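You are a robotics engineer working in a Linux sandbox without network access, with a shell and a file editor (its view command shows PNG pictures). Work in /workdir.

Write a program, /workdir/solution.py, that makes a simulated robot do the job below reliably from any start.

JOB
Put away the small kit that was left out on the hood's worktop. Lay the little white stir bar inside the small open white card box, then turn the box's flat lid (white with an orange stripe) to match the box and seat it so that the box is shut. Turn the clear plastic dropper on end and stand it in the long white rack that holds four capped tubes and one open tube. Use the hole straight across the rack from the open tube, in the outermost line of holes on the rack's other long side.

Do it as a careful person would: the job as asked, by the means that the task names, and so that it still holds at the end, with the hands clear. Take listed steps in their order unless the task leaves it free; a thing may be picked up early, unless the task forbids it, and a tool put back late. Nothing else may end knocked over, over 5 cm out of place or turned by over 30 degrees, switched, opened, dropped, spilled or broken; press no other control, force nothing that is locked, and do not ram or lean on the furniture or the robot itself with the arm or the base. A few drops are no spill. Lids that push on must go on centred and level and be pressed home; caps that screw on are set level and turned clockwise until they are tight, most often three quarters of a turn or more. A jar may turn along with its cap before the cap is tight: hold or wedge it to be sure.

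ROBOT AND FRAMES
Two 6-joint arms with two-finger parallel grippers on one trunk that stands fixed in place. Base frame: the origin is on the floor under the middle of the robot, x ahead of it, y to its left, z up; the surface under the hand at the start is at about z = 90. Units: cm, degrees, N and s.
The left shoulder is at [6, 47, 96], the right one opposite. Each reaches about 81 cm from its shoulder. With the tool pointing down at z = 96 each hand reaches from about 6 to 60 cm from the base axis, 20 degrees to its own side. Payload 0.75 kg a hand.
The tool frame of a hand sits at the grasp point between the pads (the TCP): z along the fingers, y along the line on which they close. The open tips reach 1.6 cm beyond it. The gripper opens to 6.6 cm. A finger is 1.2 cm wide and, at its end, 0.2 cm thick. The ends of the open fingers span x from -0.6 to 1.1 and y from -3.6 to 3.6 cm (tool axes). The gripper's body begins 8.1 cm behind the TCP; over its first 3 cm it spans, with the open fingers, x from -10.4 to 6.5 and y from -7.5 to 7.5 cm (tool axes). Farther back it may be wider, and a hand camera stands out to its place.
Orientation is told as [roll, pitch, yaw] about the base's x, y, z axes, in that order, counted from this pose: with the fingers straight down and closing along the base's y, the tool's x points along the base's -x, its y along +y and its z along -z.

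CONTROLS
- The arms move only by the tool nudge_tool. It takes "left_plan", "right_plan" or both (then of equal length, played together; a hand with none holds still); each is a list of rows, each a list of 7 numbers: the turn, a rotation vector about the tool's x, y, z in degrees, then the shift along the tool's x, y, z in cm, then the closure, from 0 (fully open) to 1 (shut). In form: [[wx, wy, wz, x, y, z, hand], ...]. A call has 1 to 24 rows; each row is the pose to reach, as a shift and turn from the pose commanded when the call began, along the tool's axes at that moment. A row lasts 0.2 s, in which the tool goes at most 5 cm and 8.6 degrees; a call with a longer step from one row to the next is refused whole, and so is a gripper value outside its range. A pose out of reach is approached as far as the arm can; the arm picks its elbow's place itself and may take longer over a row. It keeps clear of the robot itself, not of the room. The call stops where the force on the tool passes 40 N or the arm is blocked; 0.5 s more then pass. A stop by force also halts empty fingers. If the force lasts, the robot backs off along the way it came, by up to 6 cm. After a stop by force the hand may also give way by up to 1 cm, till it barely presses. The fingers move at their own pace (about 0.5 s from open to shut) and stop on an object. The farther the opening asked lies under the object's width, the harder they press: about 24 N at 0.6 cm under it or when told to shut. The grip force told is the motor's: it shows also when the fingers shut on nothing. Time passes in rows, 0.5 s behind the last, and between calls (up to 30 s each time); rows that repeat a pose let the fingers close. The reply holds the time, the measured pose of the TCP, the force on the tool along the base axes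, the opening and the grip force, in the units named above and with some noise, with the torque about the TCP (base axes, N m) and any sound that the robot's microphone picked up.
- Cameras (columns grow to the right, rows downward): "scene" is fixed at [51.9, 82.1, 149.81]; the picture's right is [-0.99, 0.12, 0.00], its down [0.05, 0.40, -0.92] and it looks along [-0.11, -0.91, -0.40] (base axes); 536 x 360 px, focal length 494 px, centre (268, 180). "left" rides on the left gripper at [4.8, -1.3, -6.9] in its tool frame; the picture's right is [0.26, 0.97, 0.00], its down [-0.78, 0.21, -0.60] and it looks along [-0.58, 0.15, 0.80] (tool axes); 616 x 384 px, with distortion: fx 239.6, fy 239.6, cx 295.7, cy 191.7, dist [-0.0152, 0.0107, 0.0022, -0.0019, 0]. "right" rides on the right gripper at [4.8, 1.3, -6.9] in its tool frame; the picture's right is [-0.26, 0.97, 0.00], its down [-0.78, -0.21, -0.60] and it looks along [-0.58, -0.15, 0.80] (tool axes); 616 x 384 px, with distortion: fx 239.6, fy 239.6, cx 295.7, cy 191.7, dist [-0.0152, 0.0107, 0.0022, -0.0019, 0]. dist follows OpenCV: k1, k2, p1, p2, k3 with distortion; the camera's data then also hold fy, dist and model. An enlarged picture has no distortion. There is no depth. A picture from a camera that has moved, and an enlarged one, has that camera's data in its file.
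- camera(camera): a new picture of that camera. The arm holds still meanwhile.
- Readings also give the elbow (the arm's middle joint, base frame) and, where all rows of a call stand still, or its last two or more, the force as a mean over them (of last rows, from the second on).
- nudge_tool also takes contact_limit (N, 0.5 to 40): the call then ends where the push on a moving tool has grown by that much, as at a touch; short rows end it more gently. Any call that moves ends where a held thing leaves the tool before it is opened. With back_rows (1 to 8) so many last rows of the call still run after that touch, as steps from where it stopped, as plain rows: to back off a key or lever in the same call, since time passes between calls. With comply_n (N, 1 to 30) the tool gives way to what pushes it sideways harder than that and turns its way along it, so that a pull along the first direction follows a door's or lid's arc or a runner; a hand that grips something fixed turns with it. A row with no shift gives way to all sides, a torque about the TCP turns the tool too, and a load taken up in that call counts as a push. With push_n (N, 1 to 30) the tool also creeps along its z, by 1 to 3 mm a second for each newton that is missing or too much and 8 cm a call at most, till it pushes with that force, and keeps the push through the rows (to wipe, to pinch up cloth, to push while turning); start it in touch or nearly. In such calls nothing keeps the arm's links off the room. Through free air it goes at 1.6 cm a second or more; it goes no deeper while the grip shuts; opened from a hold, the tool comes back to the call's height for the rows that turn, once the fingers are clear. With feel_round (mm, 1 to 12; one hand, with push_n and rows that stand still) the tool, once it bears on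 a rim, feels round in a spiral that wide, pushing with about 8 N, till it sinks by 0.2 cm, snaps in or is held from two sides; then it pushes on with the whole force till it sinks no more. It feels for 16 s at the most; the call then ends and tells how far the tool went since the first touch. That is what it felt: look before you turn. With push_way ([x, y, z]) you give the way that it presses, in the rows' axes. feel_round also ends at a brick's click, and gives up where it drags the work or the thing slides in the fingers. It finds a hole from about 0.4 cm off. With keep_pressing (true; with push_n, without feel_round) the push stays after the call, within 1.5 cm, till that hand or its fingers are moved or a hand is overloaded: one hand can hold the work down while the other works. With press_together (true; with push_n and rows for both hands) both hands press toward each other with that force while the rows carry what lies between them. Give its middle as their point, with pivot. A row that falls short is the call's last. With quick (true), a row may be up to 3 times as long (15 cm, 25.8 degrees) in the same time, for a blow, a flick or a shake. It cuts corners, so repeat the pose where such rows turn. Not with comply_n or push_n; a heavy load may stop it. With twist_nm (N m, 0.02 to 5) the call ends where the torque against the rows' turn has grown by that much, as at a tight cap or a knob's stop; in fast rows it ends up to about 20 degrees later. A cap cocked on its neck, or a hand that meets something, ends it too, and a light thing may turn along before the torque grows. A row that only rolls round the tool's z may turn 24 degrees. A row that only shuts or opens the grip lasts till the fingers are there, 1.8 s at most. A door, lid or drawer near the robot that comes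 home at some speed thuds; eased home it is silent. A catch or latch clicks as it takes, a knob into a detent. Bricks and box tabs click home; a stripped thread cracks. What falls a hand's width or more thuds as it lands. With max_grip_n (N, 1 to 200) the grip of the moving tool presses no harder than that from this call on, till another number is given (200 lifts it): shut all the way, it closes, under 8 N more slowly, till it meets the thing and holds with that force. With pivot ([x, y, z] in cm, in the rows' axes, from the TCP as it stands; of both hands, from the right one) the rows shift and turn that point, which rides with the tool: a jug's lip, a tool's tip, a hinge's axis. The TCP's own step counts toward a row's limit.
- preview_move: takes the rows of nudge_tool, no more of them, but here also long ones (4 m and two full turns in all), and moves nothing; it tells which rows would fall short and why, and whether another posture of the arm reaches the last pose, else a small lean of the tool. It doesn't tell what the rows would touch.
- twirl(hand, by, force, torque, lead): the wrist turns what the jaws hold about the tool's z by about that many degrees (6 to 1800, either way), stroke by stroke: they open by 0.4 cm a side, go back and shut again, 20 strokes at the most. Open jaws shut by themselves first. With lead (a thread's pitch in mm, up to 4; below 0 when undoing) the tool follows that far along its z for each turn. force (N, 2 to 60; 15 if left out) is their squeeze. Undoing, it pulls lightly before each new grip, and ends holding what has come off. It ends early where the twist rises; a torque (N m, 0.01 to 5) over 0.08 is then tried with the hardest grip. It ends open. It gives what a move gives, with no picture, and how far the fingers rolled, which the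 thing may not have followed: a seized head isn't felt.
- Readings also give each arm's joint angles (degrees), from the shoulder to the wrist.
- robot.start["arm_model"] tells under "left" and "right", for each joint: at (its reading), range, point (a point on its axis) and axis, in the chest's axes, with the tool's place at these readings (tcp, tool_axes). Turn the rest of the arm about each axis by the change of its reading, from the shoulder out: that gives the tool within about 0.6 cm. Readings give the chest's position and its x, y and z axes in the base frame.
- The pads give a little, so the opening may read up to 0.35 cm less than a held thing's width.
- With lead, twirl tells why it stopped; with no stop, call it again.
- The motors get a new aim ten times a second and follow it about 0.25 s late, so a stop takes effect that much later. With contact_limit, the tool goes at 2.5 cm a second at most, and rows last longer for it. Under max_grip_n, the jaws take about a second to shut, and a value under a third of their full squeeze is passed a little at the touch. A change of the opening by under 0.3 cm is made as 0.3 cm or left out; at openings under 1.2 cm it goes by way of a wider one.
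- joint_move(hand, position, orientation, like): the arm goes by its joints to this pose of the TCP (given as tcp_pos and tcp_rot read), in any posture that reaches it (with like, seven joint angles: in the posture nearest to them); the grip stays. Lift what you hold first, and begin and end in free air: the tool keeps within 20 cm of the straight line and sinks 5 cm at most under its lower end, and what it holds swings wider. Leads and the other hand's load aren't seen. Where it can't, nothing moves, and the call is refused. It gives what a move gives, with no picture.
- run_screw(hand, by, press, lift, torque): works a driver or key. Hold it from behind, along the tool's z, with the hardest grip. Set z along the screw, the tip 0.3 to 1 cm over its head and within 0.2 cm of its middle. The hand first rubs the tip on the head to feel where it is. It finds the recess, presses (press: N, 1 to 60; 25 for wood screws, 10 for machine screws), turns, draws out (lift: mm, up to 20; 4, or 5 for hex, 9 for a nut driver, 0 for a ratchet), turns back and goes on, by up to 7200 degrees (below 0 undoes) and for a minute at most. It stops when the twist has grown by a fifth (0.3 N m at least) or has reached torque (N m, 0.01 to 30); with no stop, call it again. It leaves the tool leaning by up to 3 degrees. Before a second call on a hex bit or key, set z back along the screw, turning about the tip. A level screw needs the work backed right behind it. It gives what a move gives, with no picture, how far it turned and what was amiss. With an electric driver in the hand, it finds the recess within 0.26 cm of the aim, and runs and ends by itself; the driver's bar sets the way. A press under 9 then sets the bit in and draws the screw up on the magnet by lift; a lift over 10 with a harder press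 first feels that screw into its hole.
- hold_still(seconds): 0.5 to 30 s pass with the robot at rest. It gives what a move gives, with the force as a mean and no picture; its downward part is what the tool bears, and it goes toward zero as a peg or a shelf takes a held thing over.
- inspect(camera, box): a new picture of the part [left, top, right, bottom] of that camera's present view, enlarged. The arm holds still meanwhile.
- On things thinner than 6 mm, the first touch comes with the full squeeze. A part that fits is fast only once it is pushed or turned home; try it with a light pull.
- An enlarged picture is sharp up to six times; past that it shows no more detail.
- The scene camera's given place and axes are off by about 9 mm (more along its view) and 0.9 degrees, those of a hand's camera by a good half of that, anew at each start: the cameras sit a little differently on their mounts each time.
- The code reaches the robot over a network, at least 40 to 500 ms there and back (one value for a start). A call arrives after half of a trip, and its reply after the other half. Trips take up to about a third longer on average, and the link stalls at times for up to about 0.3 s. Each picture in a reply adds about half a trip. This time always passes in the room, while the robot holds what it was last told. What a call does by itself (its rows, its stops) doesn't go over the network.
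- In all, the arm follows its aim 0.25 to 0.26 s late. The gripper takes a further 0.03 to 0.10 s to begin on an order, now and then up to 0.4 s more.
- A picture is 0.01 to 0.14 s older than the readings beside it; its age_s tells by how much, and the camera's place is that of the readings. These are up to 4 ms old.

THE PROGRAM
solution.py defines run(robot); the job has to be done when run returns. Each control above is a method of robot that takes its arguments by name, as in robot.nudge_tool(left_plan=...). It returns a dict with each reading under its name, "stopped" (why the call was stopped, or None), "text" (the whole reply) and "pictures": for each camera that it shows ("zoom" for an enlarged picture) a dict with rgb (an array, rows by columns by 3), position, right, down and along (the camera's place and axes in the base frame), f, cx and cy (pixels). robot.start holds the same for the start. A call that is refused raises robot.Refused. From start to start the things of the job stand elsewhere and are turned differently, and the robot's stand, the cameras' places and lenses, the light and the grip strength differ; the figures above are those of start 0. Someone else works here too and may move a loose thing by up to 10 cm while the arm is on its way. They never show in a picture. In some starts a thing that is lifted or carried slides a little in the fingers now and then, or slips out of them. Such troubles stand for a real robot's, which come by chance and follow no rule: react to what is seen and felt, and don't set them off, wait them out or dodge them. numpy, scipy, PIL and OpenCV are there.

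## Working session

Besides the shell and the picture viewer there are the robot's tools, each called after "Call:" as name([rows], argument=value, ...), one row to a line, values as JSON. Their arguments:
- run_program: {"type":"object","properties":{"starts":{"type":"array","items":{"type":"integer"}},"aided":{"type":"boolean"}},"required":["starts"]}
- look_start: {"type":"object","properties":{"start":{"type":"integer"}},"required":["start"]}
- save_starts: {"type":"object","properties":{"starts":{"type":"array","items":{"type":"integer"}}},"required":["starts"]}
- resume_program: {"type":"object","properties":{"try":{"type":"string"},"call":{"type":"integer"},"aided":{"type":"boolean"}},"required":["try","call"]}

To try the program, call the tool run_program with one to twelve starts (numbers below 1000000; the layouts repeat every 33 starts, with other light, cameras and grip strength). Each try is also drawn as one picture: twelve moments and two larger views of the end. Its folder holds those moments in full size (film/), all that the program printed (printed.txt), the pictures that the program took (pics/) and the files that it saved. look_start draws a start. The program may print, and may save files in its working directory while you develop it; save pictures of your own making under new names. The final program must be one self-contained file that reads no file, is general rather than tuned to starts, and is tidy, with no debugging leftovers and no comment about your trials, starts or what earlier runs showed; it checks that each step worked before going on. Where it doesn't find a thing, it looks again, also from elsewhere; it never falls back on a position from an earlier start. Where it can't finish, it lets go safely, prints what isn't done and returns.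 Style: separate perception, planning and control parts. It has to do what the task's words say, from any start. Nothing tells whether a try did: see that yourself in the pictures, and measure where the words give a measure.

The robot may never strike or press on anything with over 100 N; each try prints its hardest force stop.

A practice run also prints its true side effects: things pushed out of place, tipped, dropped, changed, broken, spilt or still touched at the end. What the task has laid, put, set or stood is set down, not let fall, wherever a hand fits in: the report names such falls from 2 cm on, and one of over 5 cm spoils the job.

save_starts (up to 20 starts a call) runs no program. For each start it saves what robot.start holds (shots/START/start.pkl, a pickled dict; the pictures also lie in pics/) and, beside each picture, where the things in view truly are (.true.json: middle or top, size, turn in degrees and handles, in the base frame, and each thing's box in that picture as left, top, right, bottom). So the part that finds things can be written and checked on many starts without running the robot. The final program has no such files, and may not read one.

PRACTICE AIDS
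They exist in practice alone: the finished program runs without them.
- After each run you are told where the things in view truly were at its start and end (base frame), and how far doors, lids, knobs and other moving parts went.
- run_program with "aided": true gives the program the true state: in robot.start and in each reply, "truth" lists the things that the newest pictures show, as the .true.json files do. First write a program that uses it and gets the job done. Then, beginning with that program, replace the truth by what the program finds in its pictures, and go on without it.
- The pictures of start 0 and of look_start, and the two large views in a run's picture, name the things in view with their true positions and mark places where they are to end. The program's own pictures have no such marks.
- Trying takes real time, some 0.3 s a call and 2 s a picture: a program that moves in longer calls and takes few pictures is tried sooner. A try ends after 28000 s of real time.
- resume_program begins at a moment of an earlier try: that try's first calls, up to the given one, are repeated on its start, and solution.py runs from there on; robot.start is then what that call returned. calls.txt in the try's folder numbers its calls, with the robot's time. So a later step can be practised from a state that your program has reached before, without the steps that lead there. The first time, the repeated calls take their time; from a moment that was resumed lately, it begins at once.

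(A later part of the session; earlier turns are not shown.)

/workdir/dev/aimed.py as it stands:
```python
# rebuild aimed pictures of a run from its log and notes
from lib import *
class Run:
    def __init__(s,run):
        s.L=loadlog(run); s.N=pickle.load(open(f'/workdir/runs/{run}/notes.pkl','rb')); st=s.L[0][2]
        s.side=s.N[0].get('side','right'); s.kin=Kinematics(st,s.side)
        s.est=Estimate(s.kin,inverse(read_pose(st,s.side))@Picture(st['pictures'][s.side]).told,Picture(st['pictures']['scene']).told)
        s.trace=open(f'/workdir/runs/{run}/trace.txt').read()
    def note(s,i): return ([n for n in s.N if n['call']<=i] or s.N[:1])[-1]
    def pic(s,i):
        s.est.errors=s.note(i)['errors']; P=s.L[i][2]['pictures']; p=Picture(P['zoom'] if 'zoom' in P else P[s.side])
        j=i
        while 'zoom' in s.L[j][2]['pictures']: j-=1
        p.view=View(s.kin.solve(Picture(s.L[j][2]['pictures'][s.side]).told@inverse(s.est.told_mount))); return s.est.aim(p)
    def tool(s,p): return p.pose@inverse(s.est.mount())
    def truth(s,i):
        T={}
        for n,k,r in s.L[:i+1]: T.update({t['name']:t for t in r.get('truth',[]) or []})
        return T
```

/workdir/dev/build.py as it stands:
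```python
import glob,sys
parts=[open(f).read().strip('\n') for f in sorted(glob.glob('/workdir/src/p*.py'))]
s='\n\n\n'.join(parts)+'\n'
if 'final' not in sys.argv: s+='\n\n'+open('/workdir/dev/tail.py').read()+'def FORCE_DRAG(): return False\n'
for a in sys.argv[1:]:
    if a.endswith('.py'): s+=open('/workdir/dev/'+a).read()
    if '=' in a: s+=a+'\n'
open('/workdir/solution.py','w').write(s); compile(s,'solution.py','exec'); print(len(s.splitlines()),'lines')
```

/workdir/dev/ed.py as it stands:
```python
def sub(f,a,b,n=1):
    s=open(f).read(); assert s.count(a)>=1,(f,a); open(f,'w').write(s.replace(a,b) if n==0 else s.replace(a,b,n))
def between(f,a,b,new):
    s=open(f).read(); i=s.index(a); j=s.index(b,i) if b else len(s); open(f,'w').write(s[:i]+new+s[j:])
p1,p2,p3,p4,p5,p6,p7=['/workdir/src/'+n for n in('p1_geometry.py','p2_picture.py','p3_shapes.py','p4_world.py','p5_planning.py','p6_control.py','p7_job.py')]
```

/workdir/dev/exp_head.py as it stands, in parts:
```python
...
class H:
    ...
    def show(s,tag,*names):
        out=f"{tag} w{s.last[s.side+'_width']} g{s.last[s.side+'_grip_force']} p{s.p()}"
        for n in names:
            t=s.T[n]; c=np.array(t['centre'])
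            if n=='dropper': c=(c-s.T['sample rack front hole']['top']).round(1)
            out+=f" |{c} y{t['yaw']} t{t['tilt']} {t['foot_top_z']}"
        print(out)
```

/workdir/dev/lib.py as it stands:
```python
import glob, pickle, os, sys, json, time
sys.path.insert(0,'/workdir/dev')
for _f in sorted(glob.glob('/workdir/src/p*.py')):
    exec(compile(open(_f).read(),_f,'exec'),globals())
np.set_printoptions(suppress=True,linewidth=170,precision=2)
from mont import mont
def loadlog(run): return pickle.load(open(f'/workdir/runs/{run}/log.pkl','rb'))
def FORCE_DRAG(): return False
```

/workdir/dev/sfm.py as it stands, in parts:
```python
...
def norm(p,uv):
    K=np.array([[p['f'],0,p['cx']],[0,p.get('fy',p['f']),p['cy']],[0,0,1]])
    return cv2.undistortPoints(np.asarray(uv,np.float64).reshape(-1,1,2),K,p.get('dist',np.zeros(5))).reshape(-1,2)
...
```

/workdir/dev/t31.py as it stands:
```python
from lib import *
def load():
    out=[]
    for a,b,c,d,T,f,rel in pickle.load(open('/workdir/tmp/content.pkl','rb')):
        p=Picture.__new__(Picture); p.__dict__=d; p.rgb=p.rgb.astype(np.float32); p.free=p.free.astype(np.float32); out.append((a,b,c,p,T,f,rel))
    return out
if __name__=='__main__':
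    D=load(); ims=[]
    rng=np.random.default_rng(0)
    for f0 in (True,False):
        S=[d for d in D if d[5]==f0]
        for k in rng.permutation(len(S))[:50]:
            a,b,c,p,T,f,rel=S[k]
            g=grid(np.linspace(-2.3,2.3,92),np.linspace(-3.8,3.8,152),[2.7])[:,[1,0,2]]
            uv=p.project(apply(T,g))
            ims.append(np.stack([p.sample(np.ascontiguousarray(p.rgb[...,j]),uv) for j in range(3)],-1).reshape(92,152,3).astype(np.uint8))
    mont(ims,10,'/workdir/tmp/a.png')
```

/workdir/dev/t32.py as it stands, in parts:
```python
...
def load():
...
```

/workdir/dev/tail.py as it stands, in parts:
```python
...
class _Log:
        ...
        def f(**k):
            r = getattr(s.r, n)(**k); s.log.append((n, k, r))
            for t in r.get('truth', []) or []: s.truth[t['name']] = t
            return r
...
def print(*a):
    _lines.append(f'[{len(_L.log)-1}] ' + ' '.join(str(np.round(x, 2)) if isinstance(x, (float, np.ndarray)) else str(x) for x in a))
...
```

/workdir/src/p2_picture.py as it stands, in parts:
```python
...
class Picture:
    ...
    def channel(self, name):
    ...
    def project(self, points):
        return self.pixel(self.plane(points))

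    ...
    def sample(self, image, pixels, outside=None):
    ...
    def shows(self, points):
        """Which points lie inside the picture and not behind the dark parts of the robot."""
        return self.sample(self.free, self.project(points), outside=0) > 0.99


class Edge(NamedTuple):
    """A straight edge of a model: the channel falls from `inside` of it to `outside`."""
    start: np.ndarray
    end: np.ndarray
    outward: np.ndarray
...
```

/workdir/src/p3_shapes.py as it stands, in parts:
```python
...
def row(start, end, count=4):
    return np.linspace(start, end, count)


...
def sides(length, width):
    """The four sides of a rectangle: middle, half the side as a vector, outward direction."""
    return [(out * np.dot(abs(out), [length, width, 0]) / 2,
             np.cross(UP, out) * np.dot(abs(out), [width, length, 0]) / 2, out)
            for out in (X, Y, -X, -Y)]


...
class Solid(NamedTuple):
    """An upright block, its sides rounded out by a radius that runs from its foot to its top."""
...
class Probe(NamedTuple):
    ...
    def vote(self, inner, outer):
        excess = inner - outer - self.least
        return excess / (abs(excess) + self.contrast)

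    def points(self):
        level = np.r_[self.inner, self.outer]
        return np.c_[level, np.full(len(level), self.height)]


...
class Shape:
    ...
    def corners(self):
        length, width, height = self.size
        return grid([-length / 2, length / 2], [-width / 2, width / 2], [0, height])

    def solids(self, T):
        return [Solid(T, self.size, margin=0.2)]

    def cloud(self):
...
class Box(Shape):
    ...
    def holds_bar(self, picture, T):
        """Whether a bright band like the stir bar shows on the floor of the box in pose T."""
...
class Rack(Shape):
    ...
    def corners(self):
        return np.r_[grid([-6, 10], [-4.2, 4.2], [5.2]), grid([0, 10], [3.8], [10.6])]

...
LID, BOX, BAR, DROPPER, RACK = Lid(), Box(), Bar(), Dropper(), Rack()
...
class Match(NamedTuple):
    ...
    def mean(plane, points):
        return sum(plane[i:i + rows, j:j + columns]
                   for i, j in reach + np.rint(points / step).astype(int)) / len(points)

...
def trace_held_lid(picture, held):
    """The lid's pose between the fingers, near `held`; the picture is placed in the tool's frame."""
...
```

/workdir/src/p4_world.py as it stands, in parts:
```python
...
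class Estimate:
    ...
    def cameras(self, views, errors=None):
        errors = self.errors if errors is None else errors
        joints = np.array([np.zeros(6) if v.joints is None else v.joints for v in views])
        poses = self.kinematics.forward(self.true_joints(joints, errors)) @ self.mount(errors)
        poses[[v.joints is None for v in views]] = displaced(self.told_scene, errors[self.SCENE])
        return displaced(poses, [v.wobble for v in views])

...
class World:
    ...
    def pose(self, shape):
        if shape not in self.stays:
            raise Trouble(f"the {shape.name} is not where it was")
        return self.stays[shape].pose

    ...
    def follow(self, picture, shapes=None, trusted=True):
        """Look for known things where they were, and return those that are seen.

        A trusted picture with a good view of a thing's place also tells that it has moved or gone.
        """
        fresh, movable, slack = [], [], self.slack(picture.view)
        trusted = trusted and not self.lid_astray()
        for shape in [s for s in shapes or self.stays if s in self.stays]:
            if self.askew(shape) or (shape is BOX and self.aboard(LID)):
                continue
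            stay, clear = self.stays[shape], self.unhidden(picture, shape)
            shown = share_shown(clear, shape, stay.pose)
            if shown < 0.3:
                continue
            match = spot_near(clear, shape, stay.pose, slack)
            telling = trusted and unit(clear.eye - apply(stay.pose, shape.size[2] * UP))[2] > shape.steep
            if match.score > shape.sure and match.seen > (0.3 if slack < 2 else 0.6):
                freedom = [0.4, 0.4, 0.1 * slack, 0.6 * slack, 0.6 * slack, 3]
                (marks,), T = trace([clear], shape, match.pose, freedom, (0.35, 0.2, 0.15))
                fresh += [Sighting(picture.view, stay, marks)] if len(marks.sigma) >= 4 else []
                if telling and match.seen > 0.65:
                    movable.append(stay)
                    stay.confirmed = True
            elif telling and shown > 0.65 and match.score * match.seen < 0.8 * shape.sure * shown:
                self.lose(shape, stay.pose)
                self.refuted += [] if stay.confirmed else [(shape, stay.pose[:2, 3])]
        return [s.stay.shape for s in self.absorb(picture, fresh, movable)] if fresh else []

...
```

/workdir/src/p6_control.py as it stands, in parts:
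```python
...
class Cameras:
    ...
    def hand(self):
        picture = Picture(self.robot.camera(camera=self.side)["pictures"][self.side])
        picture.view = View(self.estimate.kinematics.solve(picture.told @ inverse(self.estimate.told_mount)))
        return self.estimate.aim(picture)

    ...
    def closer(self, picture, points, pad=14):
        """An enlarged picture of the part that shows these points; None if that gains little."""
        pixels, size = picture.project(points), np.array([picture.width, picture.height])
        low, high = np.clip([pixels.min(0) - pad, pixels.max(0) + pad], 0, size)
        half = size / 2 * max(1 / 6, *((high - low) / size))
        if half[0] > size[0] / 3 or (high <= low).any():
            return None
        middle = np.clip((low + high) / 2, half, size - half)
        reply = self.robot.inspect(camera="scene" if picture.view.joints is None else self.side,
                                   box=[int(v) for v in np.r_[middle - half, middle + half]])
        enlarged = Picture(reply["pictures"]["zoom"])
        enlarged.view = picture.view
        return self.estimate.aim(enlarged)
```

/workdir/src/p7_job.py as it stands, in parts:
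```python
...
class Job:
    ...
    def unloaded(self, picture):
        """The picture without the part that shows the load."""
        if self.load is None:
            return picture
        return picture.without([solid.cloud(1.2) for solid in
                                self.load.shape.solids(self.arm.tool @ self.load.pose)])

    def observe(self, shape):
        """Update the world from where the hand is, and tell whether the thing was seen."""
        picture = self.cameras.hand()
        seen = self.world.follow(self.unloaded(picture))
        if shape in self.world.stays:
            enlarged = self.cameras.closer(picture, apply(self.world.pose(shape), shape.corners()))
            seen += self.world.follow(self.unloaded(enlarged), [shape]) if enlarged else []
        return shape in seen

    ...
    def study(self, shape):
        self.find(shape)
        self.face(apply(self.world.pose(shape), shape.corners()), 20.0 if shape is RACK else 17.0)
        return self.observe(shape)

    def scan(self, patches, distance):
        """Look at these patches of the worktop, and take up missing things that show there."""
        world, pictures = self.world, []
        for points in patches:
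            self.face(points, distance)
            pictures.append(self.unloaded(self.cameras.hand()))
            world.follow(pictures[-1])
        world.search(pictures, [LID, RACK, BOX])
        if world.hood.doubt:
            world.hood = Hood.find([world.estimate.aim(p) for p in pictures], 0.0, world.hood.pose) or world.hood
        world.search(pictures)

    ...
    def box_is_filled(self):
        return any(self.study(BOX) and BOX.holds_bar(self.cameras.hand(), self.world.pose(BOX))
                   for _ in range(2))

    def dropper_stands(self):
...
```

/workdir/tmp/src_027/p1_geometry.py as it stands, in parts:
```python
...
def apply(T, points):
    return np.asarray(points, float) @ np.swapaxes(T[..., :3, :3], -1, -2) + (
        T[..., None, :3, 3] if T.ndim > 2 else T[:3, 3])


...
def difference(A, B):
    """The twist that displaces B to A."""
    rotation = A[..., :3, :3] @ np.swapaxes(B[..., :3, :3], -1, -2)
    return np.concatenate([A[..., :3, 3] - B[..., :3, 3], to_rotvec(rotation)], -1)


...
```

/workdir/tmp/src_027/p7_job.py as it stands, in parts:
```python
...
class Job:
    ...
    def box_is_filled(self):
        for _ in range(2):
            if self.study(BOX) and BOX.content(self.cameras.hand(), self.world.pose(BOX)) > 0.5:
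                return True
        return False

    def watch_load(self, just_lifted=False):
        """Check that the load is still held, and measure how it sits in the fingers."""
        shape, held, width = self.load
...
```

View /workdir/tmp/a.png

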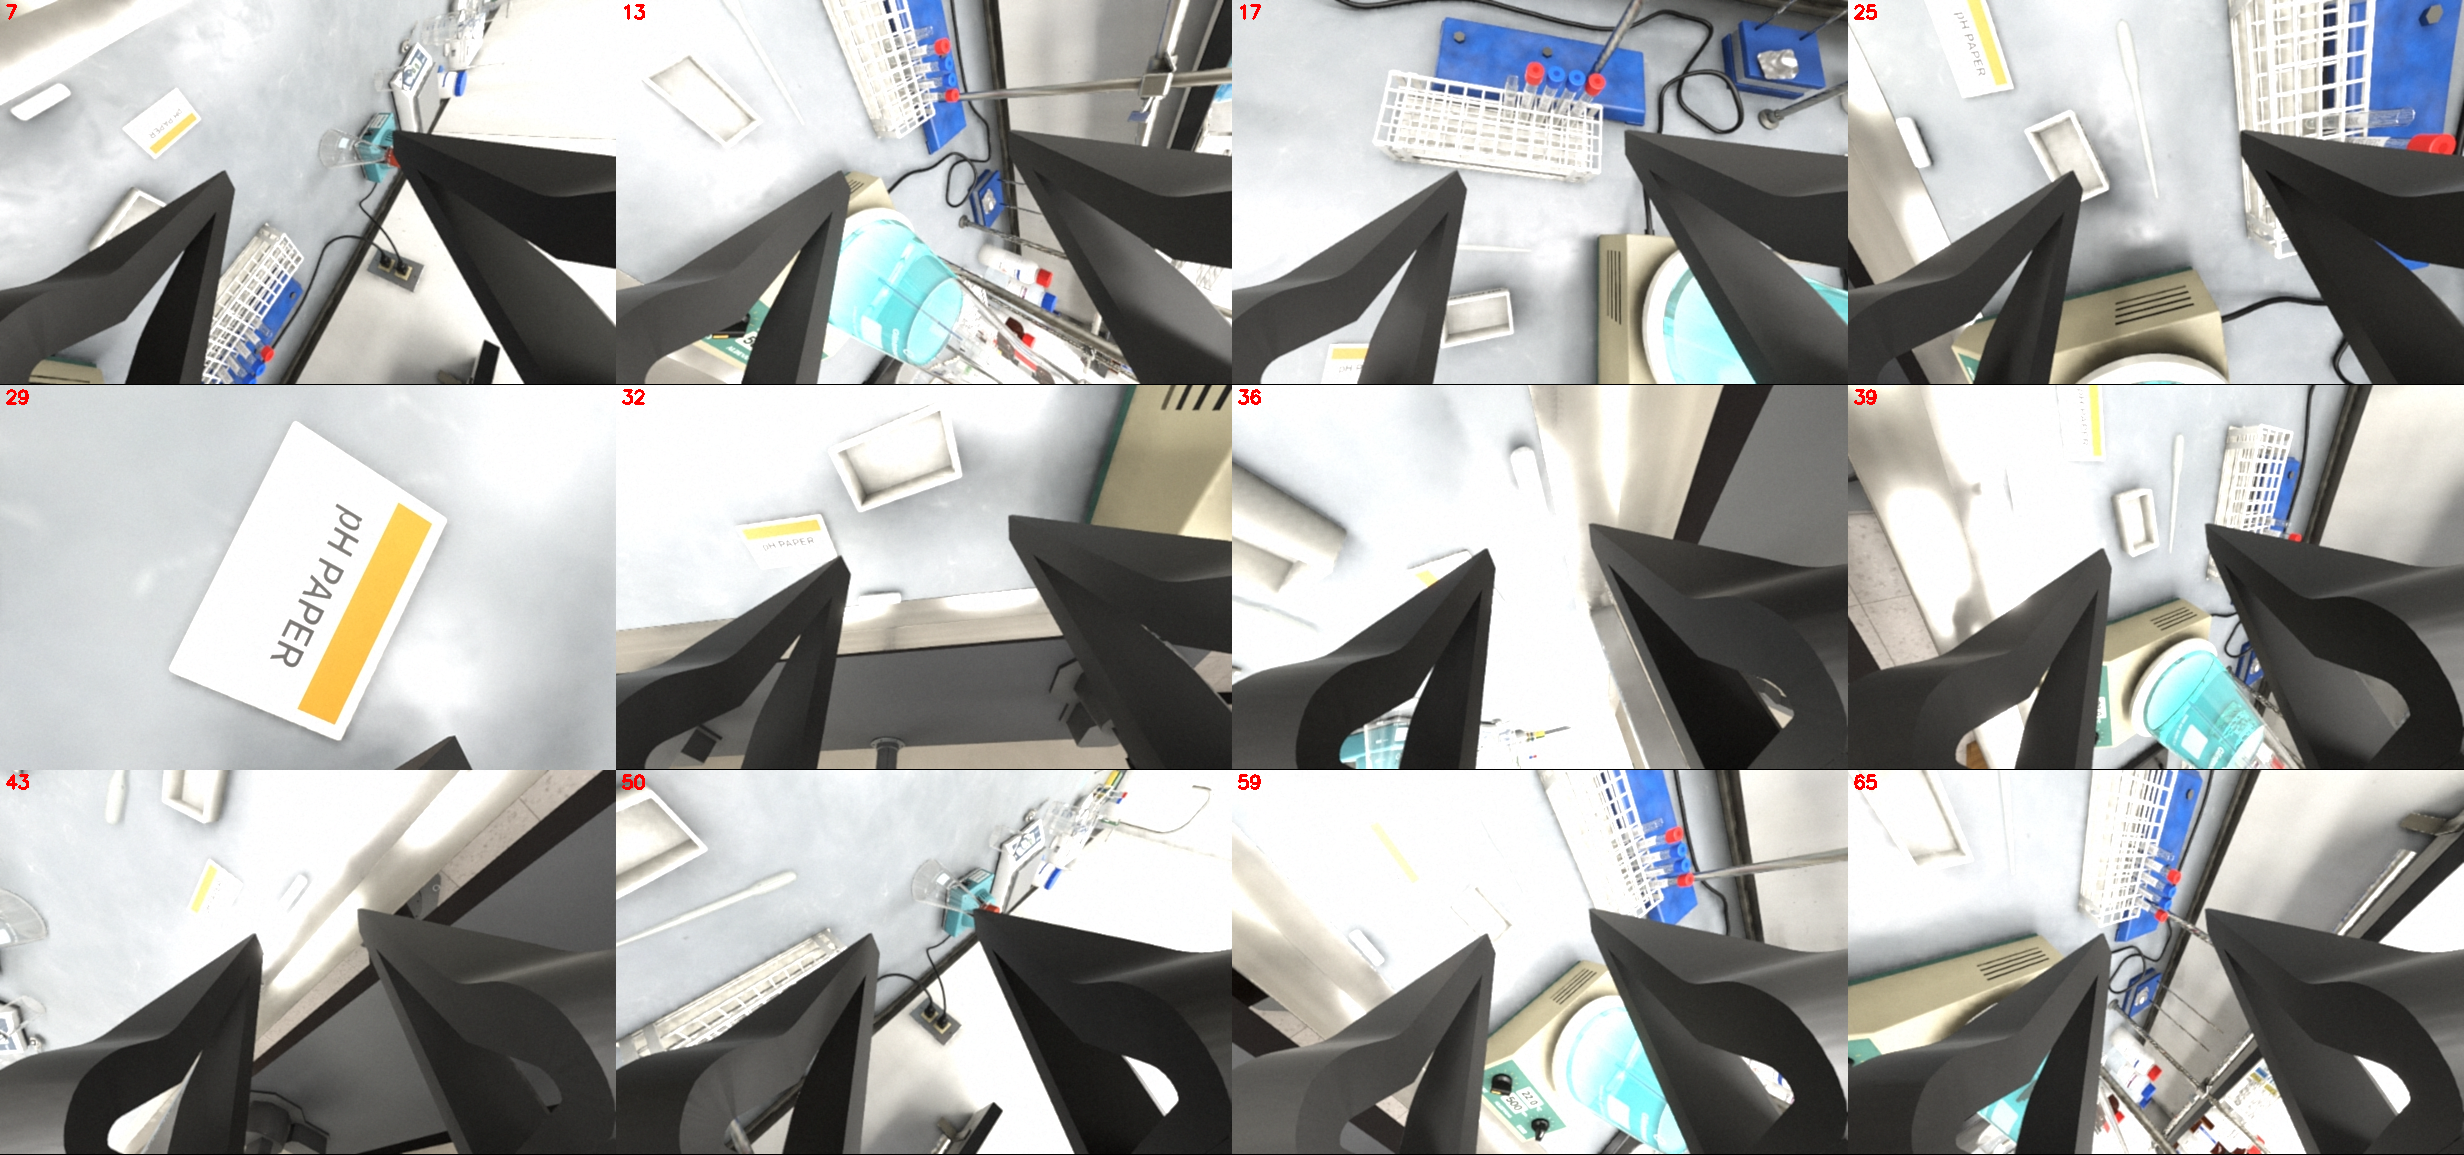

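```bash
cd /workdir; cat > /tmp/t.py <<'E'
from aimed import *
for run in ('019_start6','027_start19'):
  R=Run(run)
  for i,(n,k,r) in enumerate(R.L[:120]):
    if n=='inspect':
        a=R.L[i-1][2]['pictures'][R.side]['rgb']; z=r['pictures']['zoom']['rgb']; l,t,rr,b=k['box']
        print(run,i,k['box'],np.median(a[t:b,l:rr]),np.median(z),'full mean',a.mean().round(),np.percentile(a,[50,90]))
R=Run('019_start6')
print([(i,int(r['pictures']['right']['rgb'].mean()),int(np.median(r['pictures']['right']['rgb'])),round(float((r['pictures']['right']['rgb'].min(2)>250).mean()),2)) for i,(n,k,r) in enumerate(R.L) if n=='camera'])
E
dev/x /tmp/t.py
```

```text
019_start6 20 [136, 7, 443, 199] 220.0 192.0 full mean 164.0 [190. 255.]
019_start6 23 [0, 19, 284, 196] 177.0 173.0 full mean 146.0 [156. 255.]
019_start6 26 [116, 0, 464, 216] 229.0 218.0 full mean 158.0 [185. 251.]
019_start6 29 [15, 10, 298, 186] 251.0 220.0 full mean 184.0 [227. 254.]
019_start6 33 [165, 0, 391, 141] 252.0 233.0 full mean 153.0 [161. 255.]
027_start19 20 [145, 0, 391, 152] 187.0 135.0 full mean 147.0 [170. 232.]
027_start19 23 [137, 6, 445, 198] 178.0 157.0 full mean 142.0 [168. 232.]
027_start19 27 [138, 21, 443, 211] 209.0 167.0 full mean 148.0 [182. 229.]
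027_start19 31 [307, 8, 538, 152] 213.0 144.0 full mean 143.0 [179. 230.]
027_start19 34 [189, 17, 362, 125] 176.0 158.0 full mean 128.0 [150. 204.]
027_start19 38 [195, 51, 374, 162] 154.0 137.0 full mean 110.0 [ 96. 213.]
027_start19 42 [193, 55, 375, 168] 135.0 131.0 full mean 97.0 [ 82. 191.]
027_start19 60 [41, 14, 314, 185] 211.0 134.0 full mean 134.0 [119. 233.]
027_start19 63 [110, 17, 440, 223] 168.0 161.0 full mean 114.0 [ 95. 209.]
027_start19 77 [180, 48, 406, 189] 201.0 164.0 full mean 124.0 [124. 221.]
027_start19 81 [139, 22, 437, 207] 182.0 183.0 full mean 130.0 [159. 207.]
027_start19 85 [136, 24, 437, 212] 197.0 173.0 full mean 139.0 [173. 226.]
027_start19 101 [5, 14, 284, 188] 207.0 148.0 full mean 133.0 [136. 238.]
027_start19 106 [124, 26, 450, 229] 192.0 170.0 full mean 120.0 [103. 220.]
[(5, 158, 181, 0.26), (7, 165, 202, 0.13), (10, 173, 209, 0.24), (13, 166, 188, 0.14), (17, 162, 185, 0.08), (19, 163, 190, 0.19), (22, 146, 156, 0.19), (25, 157, 185, 0.09), (28, 184, 227, 0.14), (32, 152, 161, 0.2), (36, 158, 183, 0.29), (39, 159, 184, 0.17), (43, 141, 106, 0.14), (46, 155, 187, 0.19), (48, 154, 180, 0.21), (50, 162, 211, 0.18), (54, 162, 185, 0.11), (57, 161, 179, 0.11), (59, 168, 200, 0.29), (62, 169, 208, 0.25), (65, 152, 152, 0.17), (67, 152, 182, 0.12), (69, 161, 208, 0.23), (72, 182, 224, 0.42), (74, 159, 190, 0.12), (78, 166, 205, 0.22), (81, 172, 211, 0.4), (84, 137, 137, 0.06), (86, 153, 173, 0.15), (88, 155, 199, 0.15), (90, 154, 169, 0.11), (92, 147, 174, 0.09), (94, 155, 182, 0.23), (96, 171, 209, 0.22), (100, 156, 178, 0.08), (104, 173, 206, 0.28), (106, 159, 158, 0.29), (109, 174, 219, 0.36), (111, 162, 197, 0.23), (115, 166, 205, 0.23), (117, 164, 188, 0.32)]
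```

```bash
cd /workdir; cat > /tmp/e.py <<'E'
from ed import *
sub(p2,'''        return self.sample(self.free, self.project(points), outside=0) > 0.99
''','''        return self.sample(self.free, self.project(points), outside=0) > 0.99

    def glared(self, points):
        """Whether the picture is so bright at these points that white things would hardly show."""
        shown = points[self.shows(points)]
        return len(shown) > 0 and np.mean(self.sample(self.channel("bright"), self.project(shown)) > 235) > 0.3
''')
sub(p3,'''        excess = inner - outer - self.least
        return excess / (abs(excess) + self.contrast)
''','''        excess, headroom = inner - outer - self.least, np.clip((256 - outer) / 70, 0.3, 1)
        return excess / (abs(excess) + self.contrast * headroom)
''')
sub(p3,'''    def solids(self, T):
        return [Solid(T, self.size, margin=0.2)]
''','''    def surroundings(self):
        """Points on the worktop round the thing."""
        return np.concatenate([middle + row(-1, 1, 5)[:, None] * half + 0.7 * out
                               for middle, half, out in sides(*self.size[:2])])

    def solids(self, T):
        return [Solid(T, self.size, margin=0.2)]
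''')
sub(p4,'''            elif telling and shown > 0.65 and match.score * match.seen < 0.8 * shape.sure * shown:
''','''            elif (telling and shown > 0.65 and match.score * match.seen < 0.8 * shape.sure * shown
                  and not clear.glared(apply(stay.pose, shape.surroundings()))):
''')
sub(p6,'''        """An enlarged picture of the part that shows these points; None if that gains little."""
''','''        """An enlarged picture of the part that shows these points; None if that gains little.

        It gets its own exposure, so it also helps against glare.
        """
''')
sub(p6,'''        if half[0] > size[0] / 3 or (high <= low).any():
''','''        if half[0] > size[0] * (0.45 if picture.glared(points) else 0.33) or (high <= low).any():
''')
sub(p7,'''            pictures.append(self.unloaded(self.cameras.hand()))
            world.follow(pictures[-1])
''','''            picture = self.cameras.hand()
            enlarged = picture.glared(points) and self.cameras.closer(picture, points)
            pictures.append(self.unloaded(enlarged or picture))
            world.follow(pictures[-1])
''')
sub(p7,'''        return any(self.study(BOX) and BOX.holds_bar(self.cameras.hand(), self.world.pose(BOX))
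                   for _ in range(2))
''','''        for _ in range(2):
            if self.study(BOX):
                box, picture = self.world.pose(BOX), self.cameras.hand()
                if BOX.holds_bar(self.cameras.closer(picture, apply(box, BOX.corners())) or picture, box):
                    return True
        return False
''')
E
dev/x /tmp/e.py; python dev/build.py; cat > /tmp/t.py <<'E'
from t31 import *
D=load()
r=[(f,BOX.holds_bar(p,T),a,b,c) for a,b,c,p,T,f,rel in D]
print([x for x in r if x[0]!=x[1]])
E
dev/x /tmp/t.py; cat > /tmp/t2.py <<'E'
from t32 import *
import lib
for run,i,p,held,new in load():
    import io,contextlib
    with contextlib.redirect_stdout(io.StringIO()) as f: T=trace_held_lid(p,held)
    d=difference(T,new)
    if np.linalg.norm(d[:3])>0.12 or abs(d[4])>1.5: print(run,i,d,f.getvalue().strip())
E
dev/x /tmp/t2.py
```

```text
2406 lines
[(True, np.False_, '015_start25', 203, 'camera'), (True, np.False_, '015_start25', 204, 'camera'), (True, np.False_, '015_start25', 225, 'camera'), (True, np.False_, '015_start25', 226, 'camera'), (True, np.False_, '018_start5', 103, 'camera'), (True, np.False_, '018_start5', 104, 'camera'), (True, np.False_, '019_start19', 72, 'camera'), (True, np.False_, '025_start2', 94, 'camera'), (True, np.False_, '025_start2', 98, 'camera'), (True, np.False_, '025_start2', 111, 'camera'), (True, np.False_, '026_start20', 122, 'camera'), (True, np.False_, '026_start20', 126, 'camera'), (True, np.False_, '027_start19', 80, 'camera'), (True, np.False_, '027_start30', 137, 'camera')]
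025_start3 111 [-0.27 -0.02  0.09  0.28  2.69  0.63] held [ 0.02 -0.02  0.1   0.32 -3.31  0.61] [14.52 10.47 10.63 13.42 10.47]
027_start19 97 [-0.42  0.    0.18 -0.01  4.92 -0.16] held [-0.1  -0.01  0.06 -0.37 -0.59  0.04] [15.77 14.7  14.71 14.72 14.75]
027_start19 99 [-0.41  0.    0.18  0.01  5.11 -0.11] held [-0.4   0.    0.16 -0.22  5.11 -0.14] [15.34 14.34 14.29 14.34 14.3 ]
027_start19 104 [-0.41  0.    0.17  0.03  5.   -0.17] held [-0.42  0.    0.19 -0.23  5.02 -0.19] [15.72 14.72 14.7  14.74 14.69]
027_start24 140 [-0.38 -0.03  0.25  0.14  3.11  0.68] held [-0.01  0.    0.01  0.08 -0.02 -0.04] [13.46 10.05 10.2  10.2  10.08]
027_start30 179 [-0.42  0.   -0.2  -0.44 -0.71 -0.19] held [-0.    0.   -0.06 -0.5  -1.26  0.08] [15.06  7.91 13.96 13.92 13.72]
```

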